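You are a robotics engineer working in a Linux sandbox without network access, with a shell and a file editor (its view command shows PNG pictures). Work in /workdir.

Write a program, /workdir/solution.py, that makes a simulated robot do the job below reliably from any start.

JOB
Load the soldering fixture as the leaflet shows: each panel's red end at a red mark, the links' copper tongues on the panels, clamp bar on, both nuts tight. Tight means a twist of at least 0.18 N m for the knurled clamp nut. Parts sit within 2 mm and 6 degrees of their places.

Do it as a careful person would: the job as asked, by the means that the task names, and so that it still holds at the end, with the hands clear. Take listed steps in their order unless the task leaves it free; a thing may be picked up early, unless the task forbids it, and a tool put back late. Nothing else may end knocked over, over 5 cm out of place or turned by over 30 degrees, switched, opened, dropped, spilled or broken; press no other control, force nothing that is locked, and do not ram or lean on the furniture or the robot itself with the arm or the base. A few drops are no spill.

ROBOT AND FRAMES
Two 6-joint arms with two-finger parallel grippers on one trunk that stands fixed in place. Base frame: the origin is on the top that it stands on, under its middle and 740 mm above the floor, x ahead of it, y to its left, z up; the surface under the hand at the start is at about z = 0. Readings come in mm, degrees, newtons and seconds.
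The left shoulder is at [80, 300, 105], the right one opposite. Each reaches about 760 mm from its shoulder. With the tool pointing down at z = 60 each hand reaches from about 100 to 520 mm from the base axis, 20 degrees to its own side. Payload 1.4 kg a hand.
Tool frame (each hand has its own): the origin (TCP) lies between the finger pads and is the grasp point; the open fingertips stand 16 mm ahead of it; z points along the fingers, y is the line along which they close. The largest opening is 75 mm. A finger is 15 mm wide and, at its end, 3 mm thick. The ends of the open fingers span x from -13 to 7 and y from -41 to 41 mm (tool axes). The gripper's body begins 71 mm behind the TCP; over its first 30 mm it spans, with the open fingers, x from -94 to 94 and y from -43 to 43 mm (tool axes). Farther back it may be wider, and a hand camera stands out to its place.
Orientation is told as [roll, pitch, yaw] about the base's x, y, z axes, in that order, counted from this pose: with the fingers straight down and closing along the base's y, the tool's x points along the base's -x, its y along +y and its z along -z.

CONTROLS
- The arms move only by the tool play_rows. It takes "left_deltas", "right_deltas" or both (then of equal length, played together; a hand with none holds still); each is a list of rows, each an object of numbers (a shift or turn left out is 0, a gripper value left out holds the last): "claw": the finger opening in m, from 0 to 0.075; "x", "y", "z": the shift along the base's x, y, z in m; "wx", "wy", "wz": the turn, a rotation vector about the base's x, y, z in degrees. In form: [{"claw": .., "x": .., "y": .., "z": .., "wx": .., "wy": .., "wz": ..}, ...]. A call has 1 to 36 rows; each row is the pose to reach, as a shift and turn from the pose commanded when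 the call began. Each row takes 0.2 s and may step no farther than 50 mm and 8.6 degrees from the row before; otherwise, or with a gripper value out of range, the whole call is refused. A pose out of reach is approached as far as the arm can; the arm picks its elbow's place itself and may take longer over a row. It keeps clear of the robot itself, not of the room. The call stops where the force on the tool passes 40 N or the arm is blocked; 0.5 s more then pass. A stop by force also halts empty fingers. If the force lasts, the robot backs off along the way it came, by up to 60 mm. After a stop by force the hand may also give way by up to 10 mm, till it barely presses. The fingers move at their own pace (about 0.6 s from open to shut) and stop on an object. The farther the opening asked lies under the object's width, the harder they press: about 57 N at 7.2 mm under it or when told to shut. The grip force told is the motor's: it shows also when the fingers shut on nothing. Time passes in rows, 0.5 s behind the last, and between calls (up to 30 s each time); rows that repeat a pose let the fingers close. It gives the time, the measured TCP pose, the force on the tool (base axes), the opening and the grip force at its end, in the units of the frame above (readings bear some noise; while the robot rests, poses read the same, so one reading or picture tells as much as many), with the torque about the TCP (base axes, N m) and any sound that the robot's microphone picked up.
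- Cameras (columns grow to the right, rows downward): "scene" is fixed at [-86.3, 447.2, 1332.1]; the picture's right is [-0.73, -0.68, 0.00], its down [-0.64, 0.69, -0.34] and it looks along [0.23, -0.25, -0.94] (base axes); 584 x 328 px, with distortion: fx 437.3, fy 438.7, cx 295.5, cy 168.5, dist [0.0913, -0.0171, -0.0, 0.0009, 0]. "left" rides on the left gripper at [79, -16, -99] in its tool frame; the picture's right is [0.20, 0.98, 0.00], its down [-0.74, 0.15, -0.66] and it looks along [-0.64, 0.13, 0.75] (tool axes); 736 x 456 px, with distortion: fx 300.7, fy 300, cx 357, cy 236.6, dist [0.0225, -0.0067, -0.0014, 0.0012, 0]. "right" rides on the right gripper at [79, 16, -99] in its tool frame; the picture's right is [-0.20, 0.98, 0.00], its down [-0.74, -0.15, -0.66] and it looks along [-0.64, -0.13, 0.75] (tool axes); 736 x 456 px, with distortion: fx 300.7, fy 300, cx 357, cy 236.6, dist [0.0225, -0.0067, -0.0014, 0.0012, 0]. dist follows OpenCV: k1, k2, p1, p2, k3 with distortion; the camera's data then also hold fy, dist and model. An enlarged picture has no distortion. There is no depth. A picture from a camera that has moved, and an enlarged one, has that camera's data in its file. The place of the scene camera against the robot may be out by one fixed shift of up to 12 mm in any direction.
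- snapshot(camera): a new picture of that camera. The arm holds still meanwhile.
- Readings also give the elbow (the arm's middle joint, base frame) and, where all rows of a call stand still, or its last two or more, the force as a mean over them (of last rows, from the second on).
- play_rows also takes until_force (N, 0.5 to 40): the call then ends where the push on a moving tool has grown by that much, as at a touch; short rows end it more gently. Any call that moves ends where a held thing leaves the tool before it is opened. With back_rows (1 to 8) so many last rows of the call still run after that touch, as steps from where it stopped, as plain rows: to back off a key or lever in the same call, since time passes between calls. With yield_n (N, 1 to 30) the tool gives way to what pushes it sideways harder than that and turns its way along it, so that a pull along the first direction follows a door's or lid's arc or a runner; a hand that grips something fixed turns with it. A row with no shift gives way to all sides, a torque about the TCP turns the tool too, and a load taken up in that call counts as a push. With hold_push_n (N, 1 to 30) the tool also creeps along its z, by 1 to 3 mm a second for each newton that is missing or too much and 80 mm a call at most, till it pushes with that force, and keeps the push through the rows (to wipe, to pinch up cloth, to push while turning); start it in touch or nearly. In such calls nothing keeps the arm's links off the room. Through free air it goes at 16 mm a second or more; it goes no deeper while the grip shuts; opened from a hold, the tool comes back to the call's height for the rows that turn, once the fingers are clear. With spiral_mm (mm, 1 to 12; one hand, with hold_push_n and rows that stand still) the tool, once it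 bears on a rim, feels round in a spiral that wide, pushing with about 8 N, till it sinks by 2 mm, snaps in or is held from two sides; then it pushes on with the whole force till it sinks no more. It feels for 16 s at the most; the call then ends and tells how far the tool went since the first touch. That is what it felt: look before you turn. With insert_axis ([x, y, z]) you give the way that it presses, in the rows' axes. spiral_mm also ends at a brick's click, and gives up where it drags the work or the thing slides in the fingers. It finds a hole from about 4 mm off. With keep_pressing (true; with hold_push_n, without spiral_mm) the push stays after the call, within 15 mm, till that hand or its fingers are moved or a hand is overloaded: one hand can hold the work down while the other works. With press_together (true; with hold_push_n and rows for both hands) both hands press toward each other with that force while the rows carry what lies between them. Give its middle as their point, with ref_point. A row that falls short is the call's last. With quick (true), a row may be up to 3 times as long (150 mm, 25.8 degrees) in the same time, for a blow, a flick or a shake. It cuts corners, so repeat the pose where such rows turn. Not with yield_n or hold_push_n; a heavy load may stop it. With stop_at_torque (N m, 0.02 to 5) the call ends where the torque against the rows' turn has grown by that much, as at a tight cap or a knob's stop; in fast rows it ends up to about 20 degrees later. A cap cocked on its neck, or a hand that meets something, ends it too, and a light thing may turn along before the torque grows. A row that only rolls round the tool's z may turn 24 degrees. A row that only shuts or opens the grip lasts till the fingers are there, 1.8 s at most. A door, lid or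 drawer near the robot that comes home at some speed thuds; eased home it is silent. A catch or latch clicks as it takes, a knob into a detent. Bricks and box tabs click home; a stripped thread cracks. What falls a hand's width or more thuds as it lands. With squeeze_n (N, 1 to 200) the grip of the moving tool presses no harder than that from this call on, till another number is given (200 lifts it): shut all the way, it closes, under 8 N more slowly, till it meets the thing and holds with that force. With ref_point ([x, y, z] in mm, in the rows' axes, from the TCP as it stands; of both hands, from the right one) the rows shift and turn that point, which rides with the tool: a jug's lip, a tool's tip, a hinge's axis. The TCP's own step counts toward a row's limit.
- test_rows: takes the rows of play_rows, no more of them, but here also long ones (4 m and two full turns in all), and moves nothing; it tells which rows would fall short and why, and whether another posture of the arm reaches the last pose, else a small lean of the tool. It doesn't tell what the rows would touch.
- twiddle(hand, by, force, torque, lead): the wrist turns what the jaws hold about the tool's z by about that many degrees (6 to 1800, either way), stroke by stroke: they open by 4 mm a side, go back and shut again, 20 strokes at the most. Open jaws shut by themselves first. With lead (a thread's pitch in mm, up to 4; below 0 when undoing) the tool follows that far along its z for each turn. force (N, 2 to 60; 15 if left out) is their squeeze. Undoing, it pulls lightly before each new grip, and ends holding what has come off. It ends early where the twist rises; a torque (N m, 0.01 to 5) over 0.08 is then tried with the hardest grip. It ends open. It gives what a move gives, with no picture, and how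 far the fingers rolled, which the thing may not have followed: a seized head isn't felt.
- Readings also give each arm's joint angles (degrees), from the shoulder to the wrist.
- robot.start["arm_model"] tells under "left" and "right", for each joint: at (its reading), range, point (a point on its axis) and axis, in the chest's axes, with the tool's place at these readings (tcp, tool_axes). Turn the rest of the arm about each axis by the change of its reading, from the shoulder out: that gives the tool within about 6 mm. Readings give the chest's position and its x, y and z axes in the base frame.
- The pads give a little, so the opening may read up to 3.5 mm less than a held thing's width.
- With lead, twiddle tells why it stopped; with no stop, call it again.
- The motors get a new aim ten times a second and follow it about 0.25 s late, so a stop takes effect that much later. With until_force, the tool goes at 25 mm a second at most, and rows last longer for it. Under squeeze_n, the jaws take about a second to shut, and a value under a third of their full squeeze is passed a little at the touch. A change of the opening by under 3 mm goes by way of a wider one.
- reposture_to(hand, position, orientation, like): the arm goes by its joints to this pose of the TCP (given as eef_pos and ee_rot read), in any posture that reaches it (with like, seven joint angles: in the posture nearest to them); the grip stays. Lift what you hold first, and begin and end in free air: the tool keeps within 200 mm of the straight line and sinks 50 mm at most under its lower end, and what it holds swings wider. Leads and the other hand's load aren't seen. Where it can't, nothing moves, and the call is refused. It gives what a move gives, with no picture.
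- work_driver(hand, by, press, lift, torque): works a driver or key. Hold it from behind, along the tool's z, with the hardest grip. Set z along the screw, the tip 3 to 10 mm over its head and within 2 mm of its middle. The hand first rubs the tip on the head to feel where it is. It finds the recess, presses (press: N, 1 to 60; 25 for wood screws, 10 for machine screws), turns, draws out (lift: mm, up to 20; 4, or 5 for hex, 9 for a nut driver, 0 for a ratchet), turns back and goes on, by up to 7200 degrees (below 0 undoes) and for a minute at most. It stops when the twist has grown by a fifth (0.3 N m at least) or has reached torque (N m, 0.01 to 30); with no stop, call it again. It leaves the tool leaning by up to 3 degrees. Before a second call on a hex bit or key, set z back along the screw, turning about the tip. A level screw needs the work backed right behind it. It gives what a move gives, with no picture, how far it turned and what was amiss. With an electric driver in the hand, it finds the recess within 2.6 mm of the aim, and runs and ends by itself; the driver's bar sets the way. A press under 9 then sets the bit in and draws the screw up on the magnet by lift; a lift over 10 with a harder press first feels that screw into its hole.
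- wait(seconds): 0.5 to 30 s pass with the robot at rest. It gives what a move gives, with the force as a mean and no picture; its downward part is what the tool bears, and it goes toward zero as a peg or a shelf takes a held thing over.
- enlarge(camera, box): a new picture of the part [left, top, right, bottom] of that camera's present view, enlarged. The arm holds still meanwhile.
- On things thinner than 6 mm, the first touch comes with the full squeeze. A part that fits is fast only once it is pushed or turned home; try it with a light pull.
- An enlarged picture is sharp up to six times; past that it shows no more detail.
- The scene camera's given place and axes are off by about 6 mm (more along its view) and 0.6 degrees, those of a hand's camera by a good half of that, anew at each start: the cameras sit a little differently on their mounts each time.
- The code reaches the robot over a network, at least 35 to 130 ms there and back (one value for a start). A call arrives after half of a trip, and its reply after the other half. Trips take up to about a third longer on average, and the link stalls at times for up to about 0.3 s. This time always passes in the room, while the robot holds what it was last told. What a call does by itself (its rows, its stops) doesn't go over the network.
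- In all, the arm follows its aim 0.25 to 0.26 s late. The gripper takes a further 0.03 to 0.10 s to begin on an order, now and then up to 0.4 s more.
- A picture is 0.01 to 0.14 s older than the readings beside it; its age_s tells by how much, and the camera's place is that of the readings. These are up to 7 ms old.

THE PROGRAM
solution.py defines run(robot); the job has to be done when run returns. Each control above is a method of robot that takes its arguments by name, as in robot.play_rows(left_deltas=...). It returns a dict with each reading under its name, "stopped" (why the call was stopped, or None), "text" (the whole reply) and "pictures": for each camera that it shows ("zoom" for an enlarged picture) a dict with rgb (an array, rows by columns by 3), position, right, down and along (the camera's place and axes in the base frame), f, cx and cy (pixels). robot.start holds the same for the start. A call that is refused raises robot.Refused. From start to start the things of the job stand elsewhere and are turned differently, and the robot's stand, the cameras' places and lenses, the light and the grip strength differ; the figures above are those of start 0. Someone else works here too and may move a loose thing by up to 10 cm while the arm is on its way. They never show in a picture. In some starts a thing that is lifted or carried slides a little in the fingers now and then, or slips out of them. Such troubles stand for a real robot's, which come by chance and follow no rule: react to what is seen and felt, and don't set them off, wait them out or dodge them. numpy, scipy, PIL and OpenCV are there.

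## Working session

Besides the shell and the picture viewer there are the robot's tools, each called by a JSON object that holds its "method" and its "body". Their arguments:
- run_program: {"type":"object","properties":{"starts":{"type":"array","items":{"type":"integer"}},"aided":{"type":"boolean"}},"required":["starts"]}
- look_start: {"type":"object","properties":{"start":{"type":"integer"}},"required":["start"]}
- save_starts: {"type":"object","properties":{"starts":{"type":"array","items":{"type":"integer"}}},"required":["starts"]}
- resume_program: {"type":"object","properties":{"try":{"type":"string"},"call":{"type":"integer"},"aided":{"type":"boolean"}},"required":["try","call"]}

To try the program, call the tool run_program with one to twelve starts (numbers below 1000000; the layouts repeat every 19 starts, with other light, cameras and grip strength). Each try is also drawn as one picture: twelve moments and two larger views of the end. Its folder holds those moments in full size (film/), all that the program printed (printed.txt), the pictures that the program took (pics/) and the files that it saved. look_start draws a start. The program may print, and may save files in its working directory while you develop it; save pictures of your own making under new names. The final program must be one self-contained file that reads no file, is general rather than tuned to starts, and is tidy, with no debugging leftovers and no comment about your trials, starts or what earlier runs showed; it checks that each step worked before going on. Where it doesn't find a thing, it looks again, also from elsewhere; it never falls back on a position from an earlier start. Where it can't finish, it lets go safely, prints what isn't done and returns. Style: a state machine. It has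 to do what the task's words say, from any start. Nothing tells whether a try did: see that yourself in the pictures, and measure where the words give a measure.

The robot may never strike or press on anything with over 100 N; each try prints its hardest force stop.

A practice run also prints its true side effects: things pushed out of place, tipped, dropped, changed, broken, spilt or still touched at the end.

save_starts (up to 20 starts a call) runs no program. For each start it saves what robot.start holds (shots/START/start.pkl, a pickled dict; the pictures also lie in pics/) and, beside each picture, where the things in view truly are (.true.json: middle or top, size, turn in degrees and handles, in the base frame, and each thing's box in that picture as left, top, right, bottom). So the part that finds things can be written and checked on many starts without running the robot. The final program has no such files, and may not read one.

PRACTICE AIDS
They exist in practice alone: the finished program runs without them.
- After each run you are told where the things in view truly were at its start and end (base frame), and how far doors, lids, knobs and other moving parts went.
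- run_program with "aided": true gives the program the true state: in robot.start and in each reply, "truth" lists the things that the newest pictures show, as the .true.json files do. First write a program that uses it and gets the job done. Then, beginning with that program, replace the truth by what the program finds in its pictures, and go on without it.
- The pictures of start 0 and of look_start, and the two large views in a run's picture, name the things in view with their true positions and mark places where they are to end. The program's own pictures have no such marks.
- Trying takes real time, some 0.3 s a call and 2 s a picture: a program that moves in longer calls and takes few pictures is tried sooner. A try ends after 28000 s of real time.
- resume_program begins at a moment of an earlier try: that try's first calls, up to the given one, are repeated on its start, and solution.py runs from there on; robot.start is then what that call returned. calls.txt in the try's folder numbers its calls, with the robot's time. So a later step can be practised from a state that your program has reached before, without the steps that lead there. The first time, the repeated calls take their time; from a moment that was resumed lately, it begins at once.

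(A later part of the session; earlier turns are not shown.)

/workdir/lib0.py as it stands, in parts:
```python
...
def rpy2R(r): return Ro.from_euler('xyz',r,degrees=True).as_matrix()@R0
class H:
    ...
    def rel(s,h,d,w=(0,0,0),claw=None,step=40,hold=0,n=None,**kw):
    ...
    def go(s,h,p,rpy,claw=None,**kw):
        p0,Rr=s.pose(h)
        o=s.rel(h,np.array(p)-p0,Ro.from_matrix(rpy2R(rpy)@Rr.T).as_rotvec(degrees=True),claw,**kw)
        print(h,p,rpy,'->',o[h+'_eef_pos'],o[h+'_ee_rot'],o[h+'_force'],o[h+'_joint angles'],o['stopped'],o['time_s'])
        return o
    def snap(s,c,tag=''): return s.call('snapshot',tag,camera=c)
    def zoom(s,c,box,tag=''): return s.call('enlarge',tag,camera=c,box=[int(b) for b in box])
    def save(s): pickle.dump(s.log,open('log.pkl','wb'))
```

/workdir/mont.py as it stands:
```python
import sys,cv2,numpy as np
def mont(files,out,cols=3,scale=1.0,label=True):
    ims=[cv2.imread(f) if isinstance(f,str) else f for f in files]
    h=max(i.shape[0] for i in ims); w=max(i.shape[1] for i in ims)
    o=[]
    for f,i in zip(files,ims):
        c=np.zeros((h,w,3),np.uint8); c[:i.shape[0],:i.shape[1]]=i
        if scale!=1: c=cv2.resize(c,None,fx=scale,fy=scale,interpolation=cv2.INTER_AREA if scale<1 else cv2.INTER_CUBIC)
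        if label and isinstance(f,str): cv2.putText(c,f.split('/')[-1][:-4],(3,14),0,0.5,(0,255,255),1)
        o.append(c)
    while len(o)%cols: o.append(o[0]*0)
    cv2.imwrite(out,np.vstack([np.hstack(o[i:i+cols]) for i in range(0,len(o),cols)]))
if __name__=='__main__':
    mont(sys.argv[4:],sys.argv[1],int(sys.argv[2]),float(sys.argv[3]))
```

View /workdir/view/m.png

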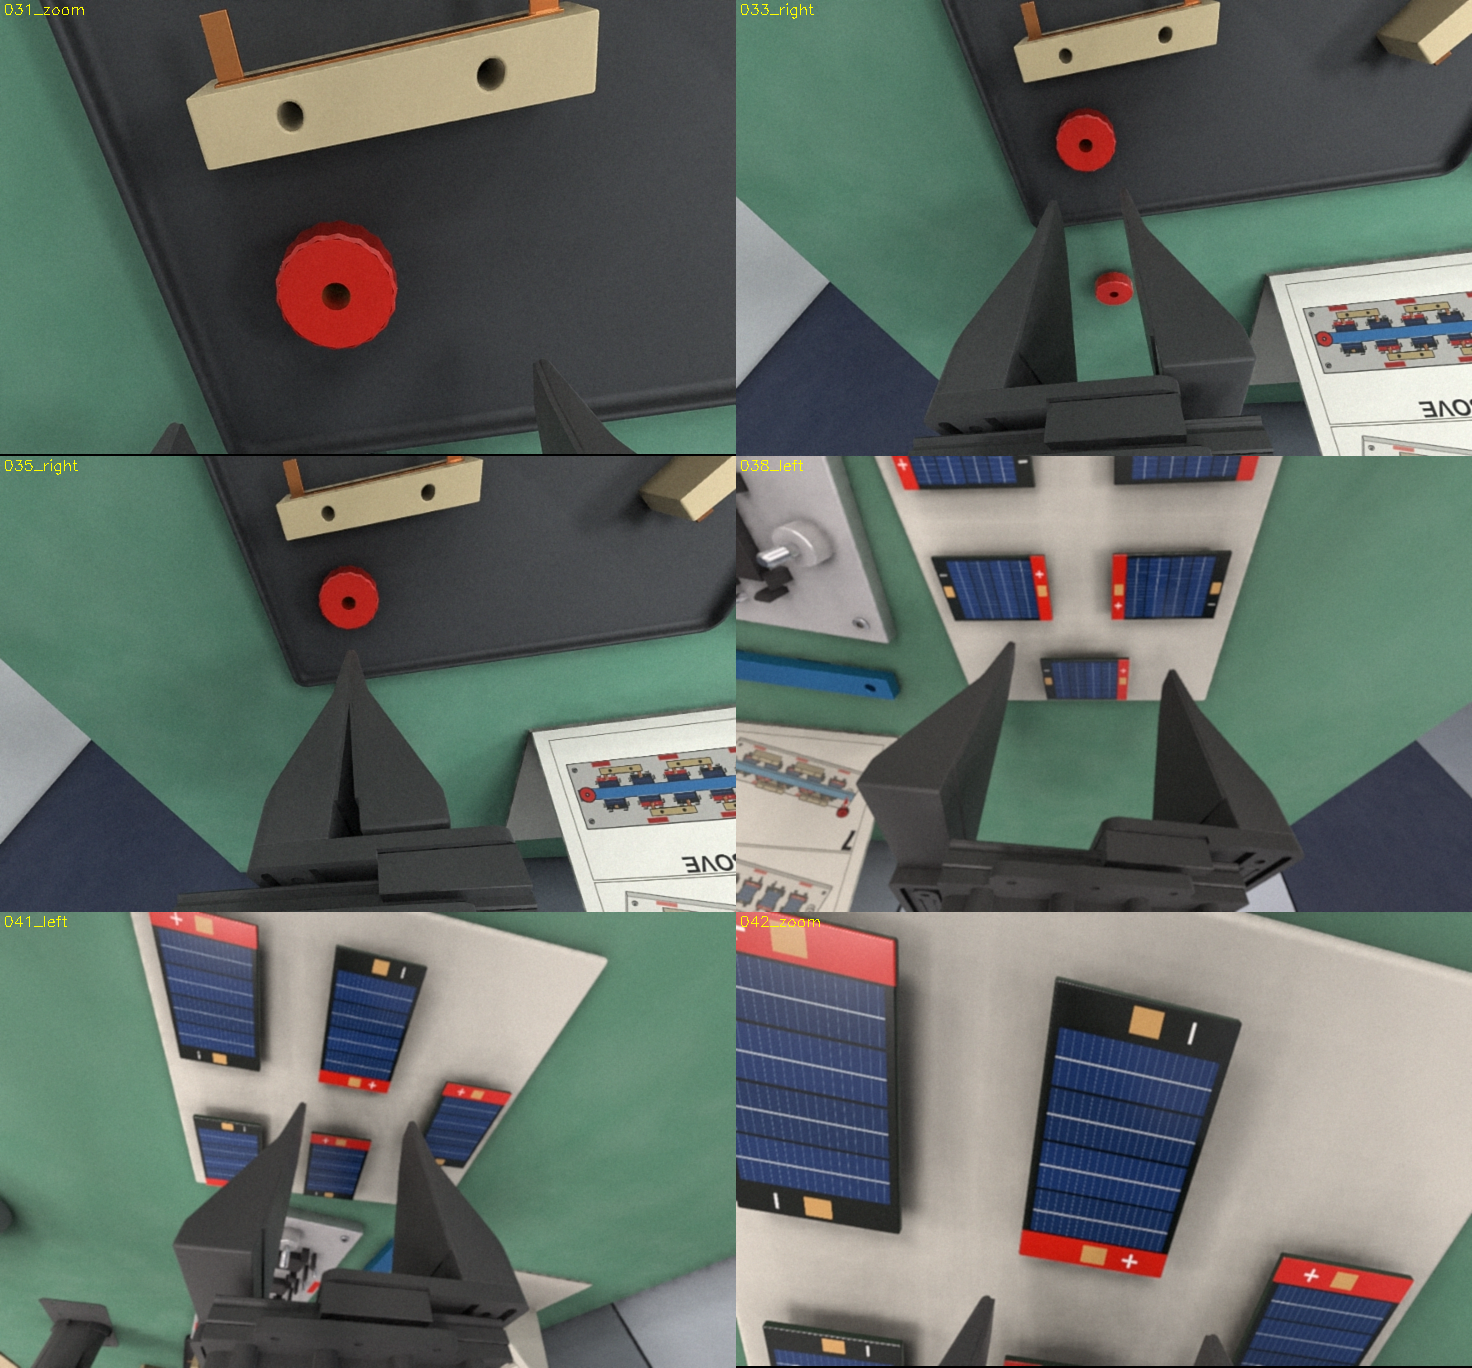

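```bash
cd /workdir; cat > t_kin.py <<'E'
import pickle,numpy as np,json
from lib0 import *
np.set_printoptions(precision=2,suppress=True,linewidth=200)
st=pickle.load(open('shots/7/start.pkl','rb'))
log=pickle.load(open('runs/004_start7/log.pkl','rb'))
def fk(m,q):
    R=np.eye(3);t=np.zeros(3)
    for a,p,q0,qi in zip(m['axis'],m['point'],m['at'],q):
        a=np.array(a);p=np.array(p)
        if not a.any(): continue
        Ri=Ro.from_rotvec(a/np.linalg.norm(a)*(qi-q0),degrees=True).as_matrix()
        t=t+R@(p-Ri@p);R=R@Ri
    return t+R@np.array(m['tcp'])+[0,0,105],R@np.array(m['tool_axes']).T
for n,tag,k,o in log:
    if n=='play_rows':
        h='left' if 'left_deltas' in k else 'right'
        p,R=fk(st['arm_model'][h],o[h+'_joint angles'])
        print(p-o[h+'_eef_pos'],Ro.from_matrix(R@rpy2R(o[h+'_ee_rot']).T).as_rotvec(degrees=True),o['chest position'])
        last=o
    if n=='snapshot':
        c=o['pictures'][h];R=rpy2R(last[h+'_ee_rot'])
        print('   cam',R.T@(c['position']-last[h+'_eef_pos']),(R.T@c['along']).round(4).tolist())
S=set()
for s in range(19):
    d=pickle.load(open(f'shots/{s}/start.pkl','rb'))
    for t in json.load(open(f'shots/{s}/pics/000_scene.true.json'))['things']: S.add((t['name'],tuple(t['size'])))
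    if s<6:
      for h in ['left','right']:
        c=d['pictures'][h];R=rpy2R(d[h+'_ee_rot'])
        print(s,h,R.T@(c['position']-d[h+'_eef_pos']),(R.T@c['along']).round(4).tolist(),(R.T@c['right']).round(4).tolist(),c['cx'],c['cy'],c['fy'],c['dist'].tolist())
print(S)
E
python3 t_kin.py
```

```text
[ 0.37 -0.08 -0.05] [0.07 0.04 0.1 ] [-0.1, -0.2, 104.9]
[ 0.16  0.02 -0.05] [-0.03  0.07  0.  ] [-0.1, -0.2, 104.9]
   cam [ 78.77  16.62 -99.03] [-0.6419, -0.1337, 0.755]
[ 0.24 -0.1  -0.07] [-0.  0.  0.] [-0.1, -0.2, 104.9]
   cam [ 78.89  16.36 -98.88] [-0.6422, -0.1331, 0.755]
[ 0.48  0.06 -0.3 ] [0.04 0.01 0.  ] [-0.1, -0.2, 104.9]
   cam [ 78.87  16.39 -98.72] [-0.6422, -0.1319, 0.7552]
[ 0.17 -0.11 -0.15] [0.06 0.04 0.  ] [-0.1, -0.2, 104.9]
   cam [ 78.83  16.14 -98.92] [-0.6422, -0.1329, 0.7549]
[-0.18 -0.03 -0.49] [-0.06  0.08  0.  ] [-0.1, -0.2, 104.9]
   cam [ 79.26  16.42 -98.9 ] [-0.6427, -0.1332, 0.7544]
[ 0.01 -0.14  0.33] [-0.03 -0.07  0.  ] [-0.1, -0.2, 104.9]
   cam [ 79.24  16.37 -98.88] [-0.6428, -0.1342, 0.7541]
[ 0.35 -0.25 -0.22] [-0.  -0.  -0.1] [-0.1, -0.2, 104.9]
   cam [ 78.99  16.09 -99.  ] [-0.6436, -0.1337, 0.7535]
[ 0.42 -0.18  0.17] [-0.02 -0.11  0.  ] [-0.1, -0.2, 104.9]
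   cam [ 79.07  15.78 -99.25] [-0.6427, -0.134, 0.7543]
[-0.02  0.41 -0.06] [0.02 0.04 0.1 ] [-0.1, -0.2, 104.9]
   cam [ 78.89  16.02 -98.77] [-0.6423, -0.1346, 0.7545]
[ 0.11 -0.04 -0.27] [0.03 0.04 0.1 ] [-0.1, -0.2, 104.9]
   cam [ 78.97  16.01 -99.07] [-0.6421, -0.1327, 0.7551]
[0.17 0.16 0.29] [-0.    0.01  0.  ] [-0.1, -0.2, 104.9]
   cam [ 78.87  16.27 -98.93] [-0.6422, -0.1331, 0.7548]
[0.6  0.11 0.17] [-0.03 -0.1  -0.  ] [-0.1, -0.2, 104.9]
   cam [ 79.04 -16.68 -99.8 ] [-0.6421, 0.1329, 0.7549]
[-0.02 -0.13  0.19] [-0.04 -0.01  0.1 ] [-0.1, -0.2, 104.9]
   cam [ 78.65 -16.55 -99.94] [-0.6425, 0.1317, 0.7549]
0 left [  78.63  -16.02 -100.06] [-0.6435, 0.1331, 0.7538] [0.2034, 0.9791, 0.0007] 357.0 236.6 300.0 [0.0225, -0.0067, -0.0014, 0.0012, 0.0]
0 right [ 78.82  16.55 -99.02] [-0.643, -0.1321, 0.7543] [-0.2018, 0.9795, -0.0004] 357.0 236.6 300.0 [0.0225, -0.0067, -0.0014, 0.0012, 0.0]
1 left [ 79.38 -16.65 -99.81] [-0.643, 0.134, 0.7539] [0.2058, 0.9786, 0.0013] 357.0 236.6 300.0 [0.0225, -0.0067, -0.0014, 0.0012, 0.0]
1 right [ 78.85  16.04 -99.04] [-0.6428, -0.1322, 0.7545] [-0.2009, 0.9797, 0.0005] 357.0 236.6 300.0 [0.0225, -0.0067, -0.0014, 0.0012, 0.0]
2 left [ 79.16 -16.25 -99.98] [-0.6418, 0.1336, 0.7553] [0.2037, 0.9791, -0.0003] 357.0 236.6 300.0 [0.0225, -0.0067, -0.0014, 0.0012, 0.0]
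2 right [ 78.89  16.42 -98.88] [-0.6429, -0.1334, 0.7543] [-0.2023, 0.9793, 0.0009] 357.0 236.6 300.0 [0.0225, -0.0067, -0.0014, 0.0012, 0.0]
3 left [ 78.93 -16.35 -99.79] [-0.6422, 0.1335, 0.7549] [0.2028, 0.9792, -0.0007] 357.0 236.6 300.0 [0.0225, -0.0067, -0.0014, 0.0012, 0.0]
3 right [ 79.08  16.31 -98.84] [-0.6433, -0.1328, 0.754] [-0.2034, 0.9791, -0.0012] 357.0 236.6 300.0 [0.0225, -0.0067, -0.0014, 0.0012, 0.0]
4 left [ 79.02 -15.84 -99.91] [-0.6424, 0.1342, 0.7545] [0.2028, 0.9792, -0.0014] 357.0 236.6 300.0 [0.0225, -0.0067, -0.0014, 0.0012, 0.0]
4 right [ 78.96  16.52 -99.25] [-0.6416, -0.1312, 0.7557] [-0.2028, 0.9792, -0.002] 357.0 236.6 300.0 [0.0225, -0.0067, -0.0014, 0.0012, 0.0]
5 left [  78.85  -16.96 -100.09] [-0.642, 0.1337, 0.7549] [0.2055, 0.9787, 0.0015] 357.0 236.6 300.0 [0.0225, -0.0067, -0.0014, 0.0012, 0.0]
5 right [ 79.04  16.41 -98.71] [-0.6428, -0.1336, 0.7543] [-0.2014, 0.9796, 0.0017] 357.0 236.6 300.0 [0.0225, -0.0067, -0.0014, 0.0012, 0.0]
{('clamp bar', (344.0, 20.0, 12.0)), ('panel rest', (180.0, 190.0, 15.0)), ('tab link', (72.0, 23.0, 22.0)), ('black parts tray', (230.0, 190.0, 10.0)), ('knurled clamp nut', (28.0, 28.0, 15.0)), ('red-tipped solar panel', (58.0, 36.0, 3.0)), ('leaflet', (420.0, 193.0, 265.0))}
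```

```bash
cd /workdir; cat > t_rect.py <<'E'
import json,cv2,numpy as np
c=json.load(open('runs/003_start7/pics/008_zoom.json'));im=cv2.imread('runs/003_start7/pics/008_zoom.png')
R=np.array([c['right'],c['down'],c['along']]);p=np.array(c['position'])
def back(uv,z):
    d=R.T@np.array([(uv[0]-c['cx'])/c['f'],(uv[1]-c['cy'])/c['f'],1]);return p+d*(z-p[2])/d[2]
f=im.astype(int);m=((f[...,2]-f[...,1])>70).astype(np.uint8)
n,l,st,ce=cv2.connectedComponentsWithStats(m)
P=np.array([back(ce[i],10) for i in range(1,n) if st[i,4]>200]);print(P.round(1),st[1:,4]*(1470/c['f'])**2)
P=P[np.argsort(-P[:,1])]
o=(P[[0,2,4]].mean(0)+P[[1,3]].mean(0))/2;ey=P[0]-P[4];print(np.linalg.norm(ey)/4,o);ey/=np.linalg.norm(ey);ex=np.cross(ey,[0,0,1])
print((P-o)@np.c_[ex,ey])
print('bar',np.linalg.norm(back((59,71.5),12)-back((528,51),12)),'holes',np.linalg.norm(back((77.7,70.3),12)-back((508.8,51.8),12)))
s=4
U,V=np.meshgrid(np.arange(-200*s,200*s),np.arange(-70*s,70*s))
W=o+(-V[...,None]/s)*ex+(-U[...,None]/s)*ey
C=(W-p)@R.T
out=cv2.remap(im,(C[...,0]/C[...,2]*c['f']+c['cx']).astype('f4'),(C[...,1]/C[...,2]*c['f']+c['cy']).astype('f4'),cv2.INTER_CUBIC)
out[::40,::4]=(0,255,255);out[::4,::40]=(0,255,255)
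cv2.imwrite('view/m.png',out)
E
python3 t_rect.py
```

```text
[[ 306.7 -153.5   10. ]
 [ 306.7  -37.6   10. ]
 [ 199.9 -211.3   10. ]
 [ 199.9  -95.5   10. ]
 [ 200.    20.7   10. ]] [222.91254593 220.8627754  239.31071023 237.77338233 236.74849706
   1.02488527]
57.99639290575589 [253.3291558 -95.4624374  10.       ]
[[-5.33796190e+01  1.16141815e+02]
 [ 5.33642073e+01  5.78870297e+01]
 [-5.33845444e+01 -4.37669652e-02]
 [ 5.33983144e+01 -5.80565570e+01]
 [-5.33796190e+01 -1.15843757e+02]]
bar 342.75076671530144 holes 315.05220312238265
```

View /workdir/view/m.png

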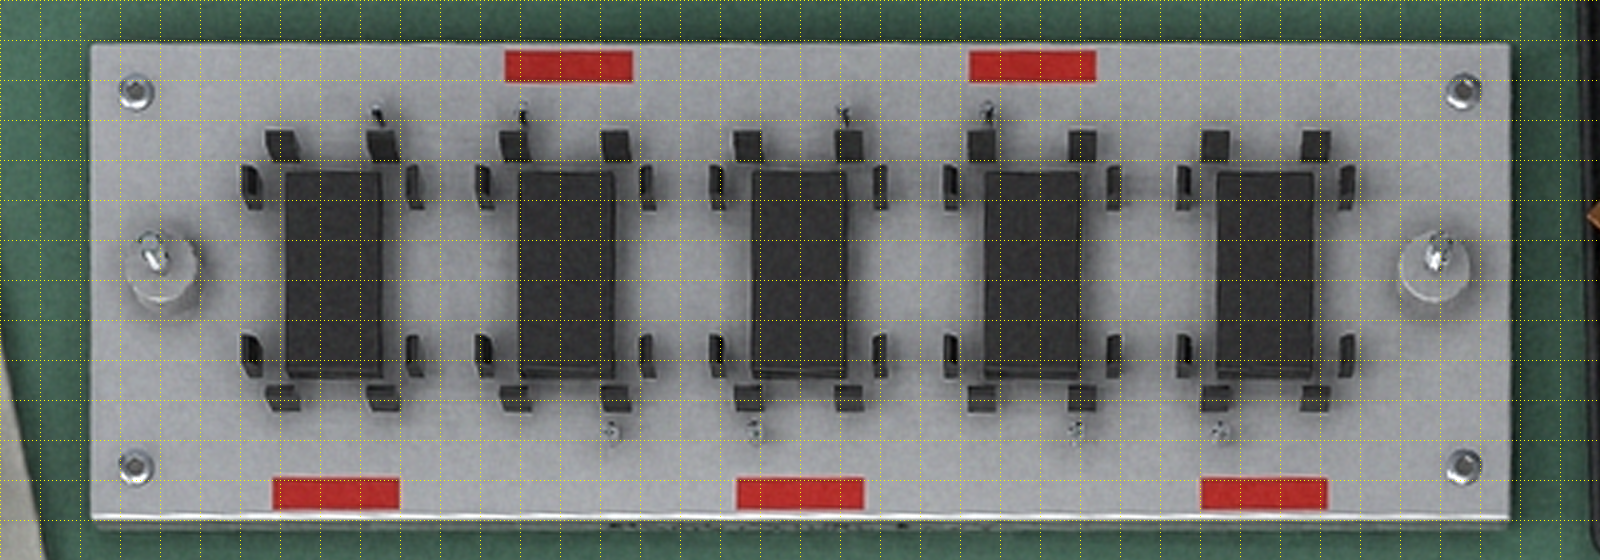

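```bash
mkdir -p /workdir/src; cd /workdir; cat > src/a_geom.py <<'E'
import itertools
import math

import cv2
import numpy as np
from scipy.optimize import least_squares
from scipy.spatial import ConvexHull
from scipy.spatial.transform import Rotation

# ----------------------------------------------------------------------------------------------
# Geometry. Poses are 4 x 4 matrices in mm; angles are in degrees.
# ----------------------------------------------------------------------------------------------

UP = np.array([0.0, 0.0, 1.0])
TOOL_DOWN = np.diag([-1.0, 1.0, -1.0, 1.0])


def shift(x=0.0, y=0.0, z=0.0):
    pose = np.eye(4)
    pose[:3, 3] = x, y, z
    return pose


def turn(x=0.0, y=0.0, z=0.0):
    pose = np.eye(4)
    pose[:3, :3] = cv2.Rodrigues(np.radians(np.array([x, y, z], float)))[0]
    return pose


def inverse(pose):
    result = np.eye(4)
    result[:3, :3] = pose[:3, :3].T
    result[:3, 3] = -pose[:3, :3].T @ pose[:3, 3]
    return result


def apply(pose, points):
    return np.asarray(points, float) @ pose[:3, :3].T + pose[:3, 3]


def place_of(pose):
    return pose[:3, 3].copy()


def rotation_vector(matrix):
    return Rotation.from_matrix(matrix[:3, :3]).as_rotvec(degrees=True)


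def difference(goal, pose):
    """The shift and the turn, in the parent's axes, that take pose to goal."""
    return np.r_[goal[:3, 3] - pose[:3, 3], rotation_vector(goal[:3, :3] @ pose[:3, :3].T)]


def moved(pose, step):
    """The pose after a shift and a turn about its own origin, both in the parent's axes."""
    result = turn(*step[3:]) @ pose
    result[:3, 3] = pose[:3, 3] + step[:3]
    return result


def yaw_of(pose):
    return math.degrees(math.atan2(pose[1, 0] - pose[0, 1], pose[0, 0] + pose[1, 1]))


def tilt_of(pose):
    return math.degrees(math.acos(np.clip(pose[2, 2], -1, 1)))


def wrapped(angle):
    return (angle + 180.0) % 360.0 - 180.0


def length(vector):
    return float(np.linalg.norm(vector))


def unit(vectors):
    return vectors / np.maximum(np.linalg.norm(vectors, axis=-1, keepdims=True), 1e-12)
E
cat > src/b_shape.py <<'E'
# ----------------------------------------------------------------------------------------------
# Shapes: things made of coloured convex solids, and their outlines in a picture.
# ----------------------------------------------------------------------------------------------

NOTHING, PLATE, DARK, RED, BLUE, CELL, WOOD, COPPER, HOLE, STEEL, FINGER, MAT = range(12)


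def contrast_table():
    """For two materials: the mix of R, G and B that is larger on the first than on the second."""
    table = np.zeros((12, 12, 3), np.float32)
    brighter, redder, warmer = (0.4, 0.4, 0.4), (1, -1, 0), (1.2, 0, -1.2)
    pairs = [
        (RED, (NOTHING, PLATE, DARK, CELL, BLUE, STEEL, MAT, WOOD, COPPER, HOLE), redder),
        (BLUE, (NOTHING, PLATE, DARK, MAT, STEEL, WOOD), (-0.3, -0.7, 1)),
        (BLUE, (HOLE,), (0, 0, 1)),
        (WOOD, (NOTHING, PLATE, DARK, CELL, MAT, STEEL), warmer),
        (WOOD, (HOLE,), brighter),
        (COPPER, (NOTHING, PLATE, DARK, CELL, MAT), warmer),
        (COPPER, (WOOD,), redder),
        (CELL, (DARK,), (-1.2, 0, 1.2)),
        (PLATE, (DARK,), brighter),
        (PLATE, (MAT,), (1.5, -2, 0.5)),
        (NOTHING, (FINGER,), brighter),
    ]
    for first, others, mix in pairs:
        for second in others:
            table[first, second] = mix
            table[second, first] = np.negative(mix)
    return table


CONTRAST = contrast_table()


def box(x0, x1, y0, y1, z0, z1):
    return np.array(list(itertools.product((x0, x1), (y0, y1), (z0, z1))), float)


def cylinder(x, y, radius, z0, z1, sides=20):
    angles = np.arange(sides) * 2 * np.pi / sides
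    radius *= 1 + (np.pi / sides) ** 2 / 3
    return np.array([(x + radius * np.cos(a), y + radius * np.sin(a), z)
                     for z in (z0, z1) for a in angles])


class Shape:
    """A list of (corners, material) solids, prepared for ray casting and outline finding."""

    def __init__(self, solids):
        self.materials = np.array([material for _, material in solids])
        self.corners = np.vstack([corners for corners, _ in solids])
        planes, first_planes, edges, offset = [], [], [], 0
        for number, (corners, _) in enumerate(solids):
            hull = ConvexHull(corners)
            _, keep, face = np.unique(hull.equations.round(4) + 0.0, axis=0,
                                      return_index=True, return_inverse=True)
            face = face.ravel() + len(planes)
            for one, neighbours in enumerate(hull.neighbors):
                for other in neighbours:
                    if face[one] < face[other]:
                        ends = np.intersect1d(hull.simplices[one], hull.simplices[other]) + offset
                        edges.append((*ends, face[one], face[other], number))
            first_planes.append(len(planes))
            planes.extend(hull.equations[keep])
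            offset += len(corners)
        self.planes, self.first_planes, self.edges = map(np.array, (planes, first_planes, edges))

    def cast(self, pose, rays):
        """Depth and material that the camera's rays meet, with the shape at this pose before it."""
        eye = place_of(inverse(pose))
        slope = (self.planes[:, :3] @ pose[:3, :3].T).astype(np.float32) @ rays.T.astype(np.float32)
        slope[slope == 0] = 1e-9
        depth = -(self.planes[:, :3] @ eye + self.planes[:, 3]).astype(np.float32)[:, None] / slope
        enter = np.maximum.reduceat(np.where(slope < 0, depth, -np.inf), self.first_planes)
        leave = np.minimum.reduceat(np.where(slope > 0, depth, np.inf), self.first_planes)
        enter[(enter >= leave) | (enter <= 0)] = np.inf
        nearest = enter.min(axis=0)
        return nearest, np.where(np.isfinite(nearest), self.materials[enter.argmin(axis=0)], NOTHING)

    def rim_samples(self, pose, spacing):
        """Points on the solids' silhouettes, as (corner, corner, share of the way, material)."""
        facing = self.planes[:, :3] @ place_of(inverse(pose)) + self.planes[:, 3] > 0
        corners = apply(pose, self.corners)
        edges = self.edges[facing[self.edges[:, 2]] != facing[self.edges[:, 3]]]
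        start, end = corners[edges[:, 0]], corners[edges[:, 1]]
        angle = np.linalg.norm(unit(start) - unit(end), axis=1)
        counts = np.minimum(np.floor(angle / spacing + 0.85), 40).astype(int)
        shares = np.concatenate([(np.arange(n) + 0.5) / max(n, 1) for n in counts])
        edges = np.repeat(edges, counts, axis=0)
        return edges[:, 0], edges[:, 1], shares, self.materials[edges[:, 4]]


class View:
    """A picture without distortion, and the camera's pose as the robot reads it."""

    def __init__(self, picture):
        self.f, self.centre = picture["f"], np.array([picture["cx"], picture["cy"]])
        rgb = np.ascontiguousarray(picture["rgb"])
        if picture.get("dist") is not None:
            lens = np.array([[self.f, 0, self.centre[0]], [0, self.f, self.centre[1]], [0, 0, 1]])
            true_lens = lens.copy()
            true_lens[1, 1] = picture["fy"]
            rgb = cv2.undistort(rgb, true_lens, np.array(picture["dist"], float), None, lens)
        self.rgb = cv2.GaussianBlur(rgb.astype(np.float32), (0, 0), 0.8)
        self.size = np.array(rgb.shape[1::-1])
        axes = np.column_stack([picture["right"], picture["down"], picture["along"]])
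        self.read_pose = shift(*picture["position"]) @ turn(*rotation_vector(axes))

    def project(self, points):
        return points[..., :2] / np.maximum(points[..., 2:], 1.0) * self.f + self.centre

    def rays(self, pixels):
        flat = (np.asarray(pixels, float) - self.centre) / self.f
        return np.concatenate([flat, np.ones(flat.shape[:-1] + (1,))], axis=-1)

    def inside(self, pixels, margin=0):
        return np.all((pixels >= margin) & (pixels <= self.size - 1 - margin), axis=-1)

    def colours(self, pixels):
        pixels = pixels.astype(np.float32)
        return cv2.remap(self.rgb, pixels[..., 0], pixels[..., 1], cv2.INTER_LINEAR,
                         borderMode=cv2.BORDER_REPLICATE)


def cast_all(scene, rays):
    depth, material = np.full(len(rays), np.inf), np.full(len(rays), NOTHING)
    for shape, pose in scene:
        new_depth, new_material = shape.cast(pose, rays)
        material = np.where(new_depth < depth, new_material, material)
        depth = np.minimum(depth, new_depth)
    return depth, material


class Outline:
    """Those points of a shape's outline that show in a view as an edge between two colours."""

    def __init__(self, view, shape, pose, others=(), spacing=7.0):
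        first, second, shares, own = shape.rim_samples(pose, spacing / view.f)
        self.along = unit(shape.corners[second] - shape.corners[first])
        self.points = shape.corners[first] + shares[:, None] * (shape.corners[second] - shape.corners[first])
        self.source = np.column_stack([first, second, shares, own])
        pixels, normals = self.project(view, pose)
        shown = view.inside(pixels, 4) & (apply(pose, self.points)[:, 2] > 20)
        self.keep(shown)
        pixels, normals, own = pixels[shown], normals[shown], own[shown]
        self.mix = np.zeros((0, 3), np.float32)
        if not len(pixels):
            return
        probes = np.vstack([pixels + normals * step for step in (0.4, -0.4, 2.5, -2.5)])
        depth, material = cast_all([(shape, pose), *others], view.rays(probes))
        depth, material = depth.reshape(4, -1), material.reshape(4, -1)
        mix = CONTRAST[material[0], material[1]]
        shown = ((depth[:2].max(axis=0) > apply(pose, self.points)[:, 2] - 1.0) & mix.any(axis=1)
                 & (material[0] == material[2]) & (material[1] == material[3])
                 & (material[:2] == own).any(axis=0))
        self.keep(shown)
        self.mix = mix[shown]

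    def __len__(self):
        return len(self.points)

    def keep(self, chosen):
        self.points, self.along, self.source = self.points[chosen], self.along[chosen], self.source[chosen]

    def project(self, view, pose):
        pixels = view.project(apply(pose, self.points))
        tangents = unit(view.project(apply(pose, self.points + 0.1 * self.along)) - pixels)
        return pixels, tangents[:, ::-1] * (1, -1)

    def search(self, view, pose, reach):
        """Looks across the outline for the edges: where they are, their normals, which were found."""
        pixels, normals = self.project(view, pose)
        steps = np.arange(-reach - 2, reach + 3)
        line = pixels[:, None] + normals[:, None] * steps[:, None]
        side = 1.5 * normals[:, None, ::-1] * (1, -1)
        colours = (view.colours(line - side) + view.colours(line) + view.colours(line + side)) / 3
        profile = np.einsum("nsc,nc->ns", colours, self.mix)
        slope = (profile[:, 2:] - profile[:, :-2]) / 2
        before, peak, after = slope[:, :-2], slope[:, 1:-1], slope[:, 2:]
        nearness = 1 - 0.5 * (steps[2:-2] / reach) ** 2
        merit = np.where((peak >= before) & (peak >= after), peak, 0) * nearness
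        best = np.arange(len(merit)), merit.argmax(axis=1)
        bend = np.maximum(2 * peak[best] - before[best] - after[best], 1e-6)
        offset = best[1] - reach + np.clip((after[best] - before[best]) / (2 * bend), -0.5, 0.5)
        return pixels + normals * offset[:, None], normals, merit[best] > 3.0


class Fit:
    """A shape's pose before the camera, adjusted until its outline lies on the picture's edges.

    doubt: how far the guess may be off, as a shift along and a turn about the shape's own axes.
    """

    def __init__(self, view, shape, guess, doubt, others=(), reaches=(14, 8, 4, 3), start=None,
                 spacing=7.0):
        self.pose = guess if start is None else start
        self.share, self.count, self.spread = 0.0, 0, np.array(doubt, float)
        firmness = np.diag(1 / np.square(doubt, dtype=float))
        for reach in reaches:
            outline = Outline(view, shape, self.pose, others, spacing)
            if len(outline) < 6:
                return
            for _ in range(2):
                edges, normals, found = outline.search(view, self.pose, reach)
                for softness in np.geomspace(reach / 2, max(reach / 6, 0.6), 4):
                    self._step(view, outline.points[found], edges[found], normals[found],
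                               softness, guess, firmness)
        edges, normals, found = outline.search(view, self.pose, 3)
        misses = np.sum((edges - outline.project(view, self.pose)[0]) * normals, axis=1)
        self.matched = found & (np.abs(misses) < 1.5)
        self.outline, self.count, self.share = outline, int(self.matched.sum()), self.matched.mean()

    def _step(self, view, points, edges, normals, softness, guess, firmness):
        seen = apply(self.pose, points)
        misses = np.sum((edges - view.project(seen)) * normals, axis=1)
        pull = np.column_stack([normals, -np.sum(normals * seen[:, :2], axis=1) / seen[:, 2]])
        pull = pull * view.f / seen[:, 2:] @ self.pose[:3, :3]
        jacobian = np.hstack([pull, np.radians(np.cross(points, pull))])
        weights = 0.5 / (1 + (misses / softness) ** 2) ** 2
        to_guess = difference(inverse(self.pose) @ guess, np.eye(4))
        covariance = np.linalg.inv(jacobian.T * weights @ jacobian + firmness)
        step = covariance @ (jacobian.T * weights @ misses + firmness @ to_guess)
        self.pose = self.pose @ moved(np.eye(4), step)
        self.spread = np.sqrt(np.diag(covariance))
E
cat > dev.py <<'E'
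import glob,pickle,sys,time,json,os
import numpy as np
np.set_printoptions(precision=2,suppress=True,linewidth=200)
for _f in sorted(glob.glob('/workdir/src/*.py')):
    exec(compile(open(_f).read(),_f,'exec'),globals())
from mont import mont
def draw(view,items,scale=1,im=None):
    if im is None: im=cv2.resize(np.clip(view.rgb[...,::-1],0,255).astype(np.uint8),None,fx=scale,fy=scale,interpolation=cv2.INTER_CUBIC)
    for fit in items:
        if not hasattr(fit,'outline'): continue
        px,_=fit.outline.project(view,fit.pose)
        for p,m in zip(px,fit.matched):
            cv2.circle(im,tuple(int(round(v)) for v in ((p+.5)*scale-.5)),1,(0,255,0) if m else (255,0,255),-1)
    return im
def wire(view,shape,pose,scale=1,im=None,col=(0,255,255)):
    if im is None: im=draw(view,[],scale)
    C=apply(pose,shape.corners);px=(view.project(C)+.5)*scale-.5
    facing = shape.planes[:, :3] @ place_of(inverse(pose)) + shape.planes[:, 3] > 0
    for e in shape.edges:
        if (facing[e[2]] or facing[e[3]]) and min(C[e[0],2],C[e[1],2])>10:
            cv2.line(im,tuple(int(v*16) for v in px[e[0]]),tuple(int(v*16) for v in px[e[1]]),col,1,cv2.LINE_AA,4)
    return im
def param_fit(build,par,views,poses,others=None,fixed=(),iters=(6,4,3,3),doubt=(20,20,20,8,8,8)):
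    names=[k for k in par if k not in fixed]
    for reach in iters:
        sh=Shape(build(**par));D=[]
        for k in names:
            q=dict(par);q[k]+=0.01
            D.append((np.vstack([c for c,_ in build(**q)])-sh.corners)/0.01)
        D=np.array(D);obs=[]
        for i,v in enumerate(views):
            o=Outline(v,sh,poses[i],others[i] if others else (),4.0);e,n,f=o.search(v,poses[i],reach)
            a,b,s=o.source[f,0].astype(int),o.source[f,1].astype(int),o.source[f,2:3]
            obs.append((o.points[f],D[:,a]*(1-s)+D[:,b]*s,e[f],n[f]))
        def res(x):
            r=[]
            for i,(P,dP,e,n) in enumerate(obs):
                T=poses[i]@moved(np.eye(4),x[len(names)+6*i:][:6])
                r.append(np.sum((e-views[i].project(apply(T,P+np.tensordot(x[:len(names)],dP,1))))*n,1))
            return np.concatenate(r+[x[:len(names)]*0.1,x[len(names):]/np.tile(doubt,len(views))])
        s=least_squares(res,np.zeros(len(names)+6*len(views)),loss='cauchy',f_scale=0.6,max_nfev=15)
        for j,k in enumerate(names): par[k]+=s.x[j]
        for i in range(len(views)): poses[i]=poses[i]@moved(np.eye(4),s.x[len(names)+6*i:][:6])
    print('med',np.median(abs(s.fun)),len(s.fun),{k:round(float(v),2) for k,v in par.items()})
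    return par,poses
E
cat > t_fix.py <<'E'
from dev import *
def build(hx,hy,top,mx,mw,ml,pw,pl,ph,gin,gout,gx,gw,gh,gc,gt,ein,eout,ey,ew):
    S=[(box(-300,300,-400,400,-1,0),MAT),(box(-hx,hx,-hy,hy,0,top),PLATE)]
    for i in range(5):
        y=116-58*i;s=-1 if i%2==0 else 1
        S.append((box(s*mx-mw,s*mx+mw,y-ml,y+ml,top,top+.05),RED))
        S.append((box(-pl,pl,y-pw,y+pw,top,top+ph),DARK))
        for a in (-1,1):
            for b in (-1,1):
                S.append((np.array([(a*gx+w,y+b*u,top+z) for w in (-gw,gw) for u,z in ((gin,0),(gout,0),(gout,gh),(gout-gt,gh),(gin,gc))]),DARK))
                S.append((np.array([(a*u,y+b*ey+w,top+z) for w in (-ew,ew) for u,z in ((ein,0),(eout,0),(eout,gh),(eout-gt,gh),(ein,gc))]),DARK))
    return S
par=dict(hx=59.3,hy=177.5,top=8,mx=53.4,mw=4,ml=16,pw=12,pl=25,ph=5,gin=18.8,gout=21.8,gx=21,gw=3.5,gh=11,gc=8,gt=1,ein=29.8,eout=32.8,ey=12.5,ew=3.5)
log=pickle.load(open('runs/004_start7/log.pkl','rb'))
pics=[list(o['pictures'].values())[0] for n,t,k,o in log if o['pictures']][:14]
W=shift(253.3,-95.5,0)
sh=Shape(build(**par));views=[];poses=[]
marks=np.array([(53.4*(-1 if i%2==0 else 1),116-58*i,8) for i in range(5)])
corr=np.eye(4)
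for j,p in enumerate(pics):
    v=View(p);t=time.time()
    if j%2==0:
        g=corr@inverse(v.read_pose)@W
        f=max([Fit(v,sh,g,(20,20,20,8,8,8),reaches=(20,12,8,4),start=g@shift(dx,dy,0)) for dx in (-8,0,8) for dy in (-8,0,8)],key=lambda f:f.share)
        corr=f.pose@inverse(W)@v.read_pose
    else: f=Fit(v,sh,f.pose,(5,5,5,2,2,2),reaches=(8,4))
    print(j,f.share,f.count,difference(v.read_pose@f.pose,W),time.time()-t)
    views.append(v);poses.append(f.pose)
par,poses=param_fit(build,par,views,poses,iters=(8,6,4,3,3),fixed=('gt',))
sh=Shape(build(**par))
pickle.dump((par,poses),open('view/fix.pkl','wb'))
for v,p in zip(views,poses): print(difference(v.read_pose@p,W),Fit(v,sh,p,(5,5,5,2,2,2),reaches=(3,)).share)
mont([wire(views[i],sh,poses[i]) for i in (0,3,5,9)],'view/m.png',2)
E
python3 t_fix.py
```

```text
0 0.9290909090909091 511 [ 1.94  8.46 12.76  1.15  2.65 -2.9 ] 0.4690384864807129
1 0.8615819209039548 610 [ 1.77  8.57 13.09  1.21  2.85 -2.88] 0.03219747543334961
2 0.7713567839195979 307 [ 8.96  8.49 14.13  1.4   2.68 -2.94] 0.323946475982666
3 0.4689922480620155 242 [ 8.7   8.53 14.98  1.71  3.03 -2.76] 0.023576736450195312
4 0.7623400365630713 417 [ 3.29  9.48 13.63  1.61  3.05 -2.82] 0.42508697509765625
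5 0.5325732899022801 327 [ 3.28  9.76 13.65  1.39  3.41 -2.88] 0.023256301879882812
6 0.7923387096774194 393 [-2.41  8.83 12.61  1.22  3.23 -2.82] 0.3836100101470947
7 0.5239852398523985 284 [-2.01  9.08 11.76  1.98  3.2  -2.66] 0.02012467384338379
8 0.7592267135325131 432 [10.97  1.11 11.51  1.08  1.5  -3.07] 0.5248730182647705
9 0.61 244 [10.7   1.33 11.89  1.4   1.39 -3.03] 0.01676464080810547
10 0.7387755102040816 362 [ 3.94  2.2  10.28  0.87  1.61 -2.88] 0.3705601692199707
11 0.5771428571428572 303 [ 3.85  2.37 10.05  1.02  1.54 -2.86] 0.0198361873626709
12 0.8185483870967742 203 [-2.59  1.13 11.3   0.43  1.52 -2.95] 0.23636960983276367
13 0.6124401913875598 256 [-2.55  1.2  11.13  0.45  1.52 -2.89] 0.018191099166870117
med 0.13310070944383273 10886 {'hx': 59.44, 'hy': 177.43, 'top': 19.18, 'mx': 53.49, 'mw': 4.0, 'ml': 15.97, 'pw': 11.83, 'pl': 24.79, 'ph': 7.6, 'gin': 18.5, 'gout': 22.01, 'gx': 20.98, 'gw': 3.49, 'gh': 14.06, 'gc': 11.51, 'gt': 1.0, 'ein': 29.48, 'eout': 32.94, 'ey': 12.5, 'ew': 3.51}
[ 2.06  8.71 -0.41  1.14  1.13 -2.87] 0.9813432835820896
[ 1.94  8.8  -0.36  1.18  1.22 -2.85] 0.9549795361527967
[ 9.14  8.77  0.71  1.31  0.76 -2.99] 0.9263959390862944
[ 9.17  8.91  0.94  1.35  0.94 -3.03] 0.8617424242424242
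[ 3.4   9.78  0.18  1.49  1.1  -2.86] 0.9605263157894737
[ 3.21 10.08  0.24  1.44  1.2  -2.83] 0.9196141479099679
[-2.43  9.13 -0.67  1.23  1.32 -2.8 ] 0.9383983572895277
[-2.34  9.34 -0.52  1.21  1.5  -2.83] 0.9259927797833934
[10.68  1.46 -0.16  1.1   1.39 -3.07] 0.9074733096085409
[10.44  1.64 -0.17  1.14  1.37 -3.04] 0.8970588235294118
[ 3.65  2.37 -1.49  1.05  1.67 -2.8 ] 0.8582995951417004
[ 3.52  2.42 -1.45  1.02  1.69 -2.78] 0.8787878787878788
[-2.54  1.33 -1.19  0.91  1.83 -2.78] 0.92578125
[-2.63  1.32 -0.9   0.81  1.87 -2.8 ] 0.9267734553775744
```

View /workdir/view/m.png

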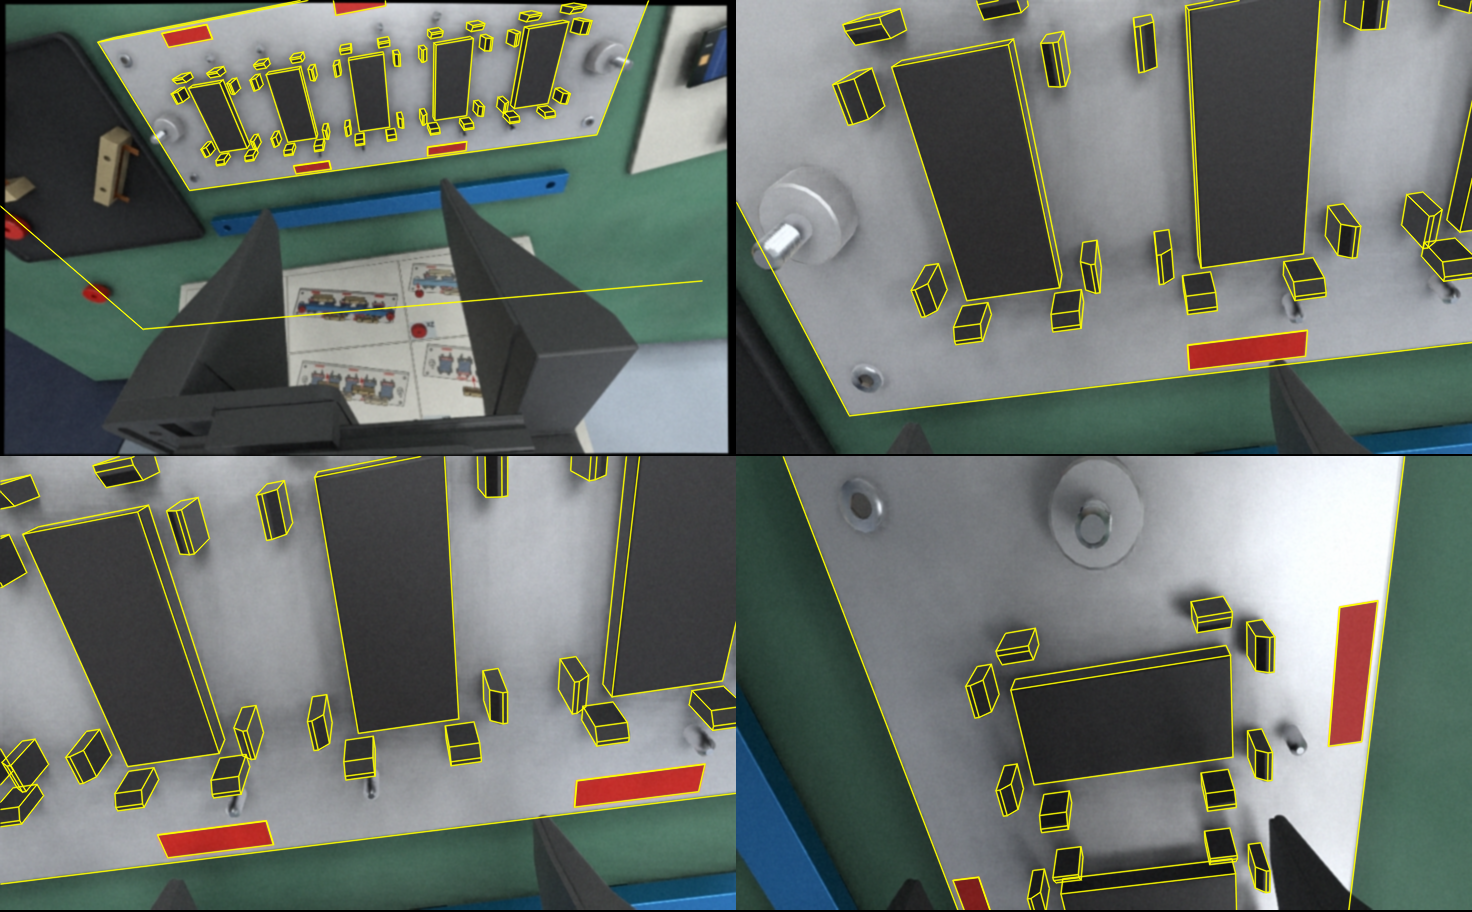

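```bash
cd /workdir; cat lib0.py > solution.py; cat >> solution.py <<'E'
def run(robot):
    h=H(robot)
    def zs(c,w=50): h.zoom('scene',[c[0]-w,c[1]-w*.56,c[0]+w,c[1]+w*.56])
    zs((165,205),70);zs((175,218),45);zs((228,243),50);zs((285,205),45)
    h.go('right',[300,-200,110],[0,0,0])
    h.snap('right','base')
    for ax in range(3):
        for s,n in ((1,7),(-1,12),(1,6)):
            for i in range(n):
                d=np.zeros(3);d[ax]=s
                h.rel('right',d)
                if i%2==1: h.snap('right','step')
    for c in (75,50,25,0):
        h.rel('right',[0,0,0],claw=c,hold=2);h.snap('right','claw')
    h.rel('right',[0,0,0],claw=75,hold=2)
    for p,r in [([280,-200,110],[0,0,60]),([280,-200,110],[0,0,120]),([280,-200,110],[0,0,-60]),([280,-200,90],[0,25,0]),([280,-200,90],[0,-25,0]),([280,-200,90],[25,0,0]),([280,-200,90],[-25,0,0]),([280,-330,90],[0,0,0]),([280,-50,90],[0,0,0]),([280,0,90],[0,0,0])]:
        h.go('right',p,r);h.snap('right','pose')
    h.save()
E
```

```text
(no output)
```

{"method": "run_program", "body": {"starts": [17], "aided": true}}

```text
start 17: the program ran to its end; ended at 97 s after 146 calls; force stops 0; side effects: none; picture: runs/005_start17/film.png
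truly, at the start (base frame, mm): red-tipped solar panel middle [321.0, 181.0, 17.0], turned -94.0 degrees; red-tipped solar panel middle [315.0, 89.0, 17.0], turned 86.0 degrees; red-tipped solar panel middle [385.0, 177.0, 17.0], turned 86.0 degrees; red-tipped solar panel middle [379.0, 85.0, 17.0], turned -94.0 degrees; red-tipped solar panel middle [446.0, 127.0, 17.0], turned -94.0 degrees; tab link middle [221.0, -495.0, 15.0], turned -17.0 degrees; tab link middle [178.0, -585.0, 15.0], turned -96.0 degrees; tab link middle [365.0, -377.0, 11.0], turned -14.0 degrees; tab link middle [242.0, -620.0, 15.0], turned 136.0 degrees; clamp bar middle [400.0, -163.0, 6.0], turned -97.0 degrees; knurled clamp nut middle [322.0, -476.0, 12.0], turned 73.0 degrees; knurled clamp nut middle [450.0, -521.0, 8.0], turned 173.0 degrees; leaflet middle [569.0, -205.0, 133.0], turned -96.0 degrees; panel rest middle [382.0, 131.0, 8.0], turned -94.0 degrees; black parts tray middle [240.0, -538.0, 5.0], turned -96.0 degrees
truly, at the end (base frame, mm): red-tipped solar panel middle [321.0, 181.0, 17.0], turned -94.0 degrees; red-tipped solar panel middle [315.0, 89.0, 17.0], turned 86.0 degrees; red-tipped solar panel middle [385.0, 177.0, 17.0], turned 86.0 degrees; red-tipped solar panel middle [379.0, 85.0, 17.0], turned -94.0 degrees; red-tipped solar panel middle [446.0, 127.0, 17.0], turned -94.0 degrees; tab link middle [221.0, -495.0, 15.0], turned -17.0 degrees; tab link middle [178.0, -585.0, 15.0], turned -96.0 degrees; tab link middle [365.0, -377.0, 11.0], turned -14.0 degrees; tab link middle [242.0, -620.0, 15.0], turned 136.0 degrees; clamp bar middle [400.0, -163.0, 6.0], turned -97.0 degrees; panel rest middle [382.0, 131.0, 8.0], turned -94.0 degrees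; leaflet middle [569.0, -205.0, 133.0], turned -96.0 degrees
right [300, -200, 110] [0, 0, 0] -> [303.4, -203.7, 109.7] [0.3, 0.4, 0.1] [3.7, 0.7, 2.4] [18.3, 7.1, 0.0, 100.6, 72.6, 89.6, 18.2] None 1.8
right [280, -200, 110] [0, 0, 60] -> [279.8, -202.4, 109.0] [0.1, 0.2, 59.6] [5.3, 2.0, 0.8] [29.3, 1.5, 0.0, 106.7, 72.0, 90.0, -30.3] None 76.9
right [280, -200, 110] [0, 0, 120] -> [280.8, -198.0, 112.1] [-0.3, -0.1, 120.1] [3.2, 1.5, 1.6] [35.1, -6.5, 0.0, 113.6, 72.6, 89.9, -85.0] None 79.3
right [280, -200, 110] [0, 0, -60] -> [280.2, -196.8, 111.3] [-0.6, 0.2, 151.9] [2.4, 1.7, 0.9] [34.3, -12.0, 0.0, 118.5, 72.9, 89.9, -117.6] None 81.0
right [280, -200, 90] [0, 25, 0] -> [279.4, -199.6, 90.3] [0.2, 24.9, 0.5] [3.8, 1.6, 1.0] [17.0, 24.2, 0.0, 92.3, 87.5, 83.0, 15.1] None 85.7
right [280, -200, 90] [0, -25, 0] -> [280.7, -201.4, 90.3] [0.6, -24.5, -0.5] [1.2, 0.0, 1.5] [26.9, -18.5, 0.0, 128.4, 47.8, 100.5, 25.2] None 87.8
right [280, -200, 90] [25, 0, 0] -> [277.9, -199.6, 89.1] [24.9, -0.7, 0.0] [-4.3, 0.7, -2.9] [6.7, -2.0, 0.0, 118.3, 60.0, 65.3, 7.3] None 89.5
right [280, -200, 90] [-25, 0, 0] -> [279.4, -200.8, 90.3] [-24.6, 0.1, -0.1] [-4.8, -2.8, -2.0] [32.5, 13.9, 0.0, 100.9, 79.2, 110.5, 35.2] None 91.7
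right [280, -330, 90] [0, 0, 0] -> [280.1, -328.5, 92.0] [-0.5, 0.0, 0.1] [0.3, 1.0, -0.4] [-5.9, -0.9, 0.0, 113.0, 67.8, 90.5, -6.0] None 93.2
right [280, -50, 90] [0, 0, 0] -> [280.4, -51.3, 91.1] [0.4, 0.1, 0.1] [-3.4, -4.6, -1.4] [43.1, 20.2, 0.0, 88.5, 71.1, 89.6, 43.0] None 95.3
right [280, 0, 90] [0, 0, 0] -> [277.3, 1.5, 87.6] [0.4, 0.2, 0.0] [-3.8, -4.9, -1.7] [48.9, 28.5, 0.0, 77.4, 73.9, 89.5, 48.8] None 96.4
```

```bash
cd /workdir/runs/005_start17/pics; python3 /workdir/mont.py /workdir/view/m.png 2 1.4 00*_zoom.png
```

```text
(no output)
```

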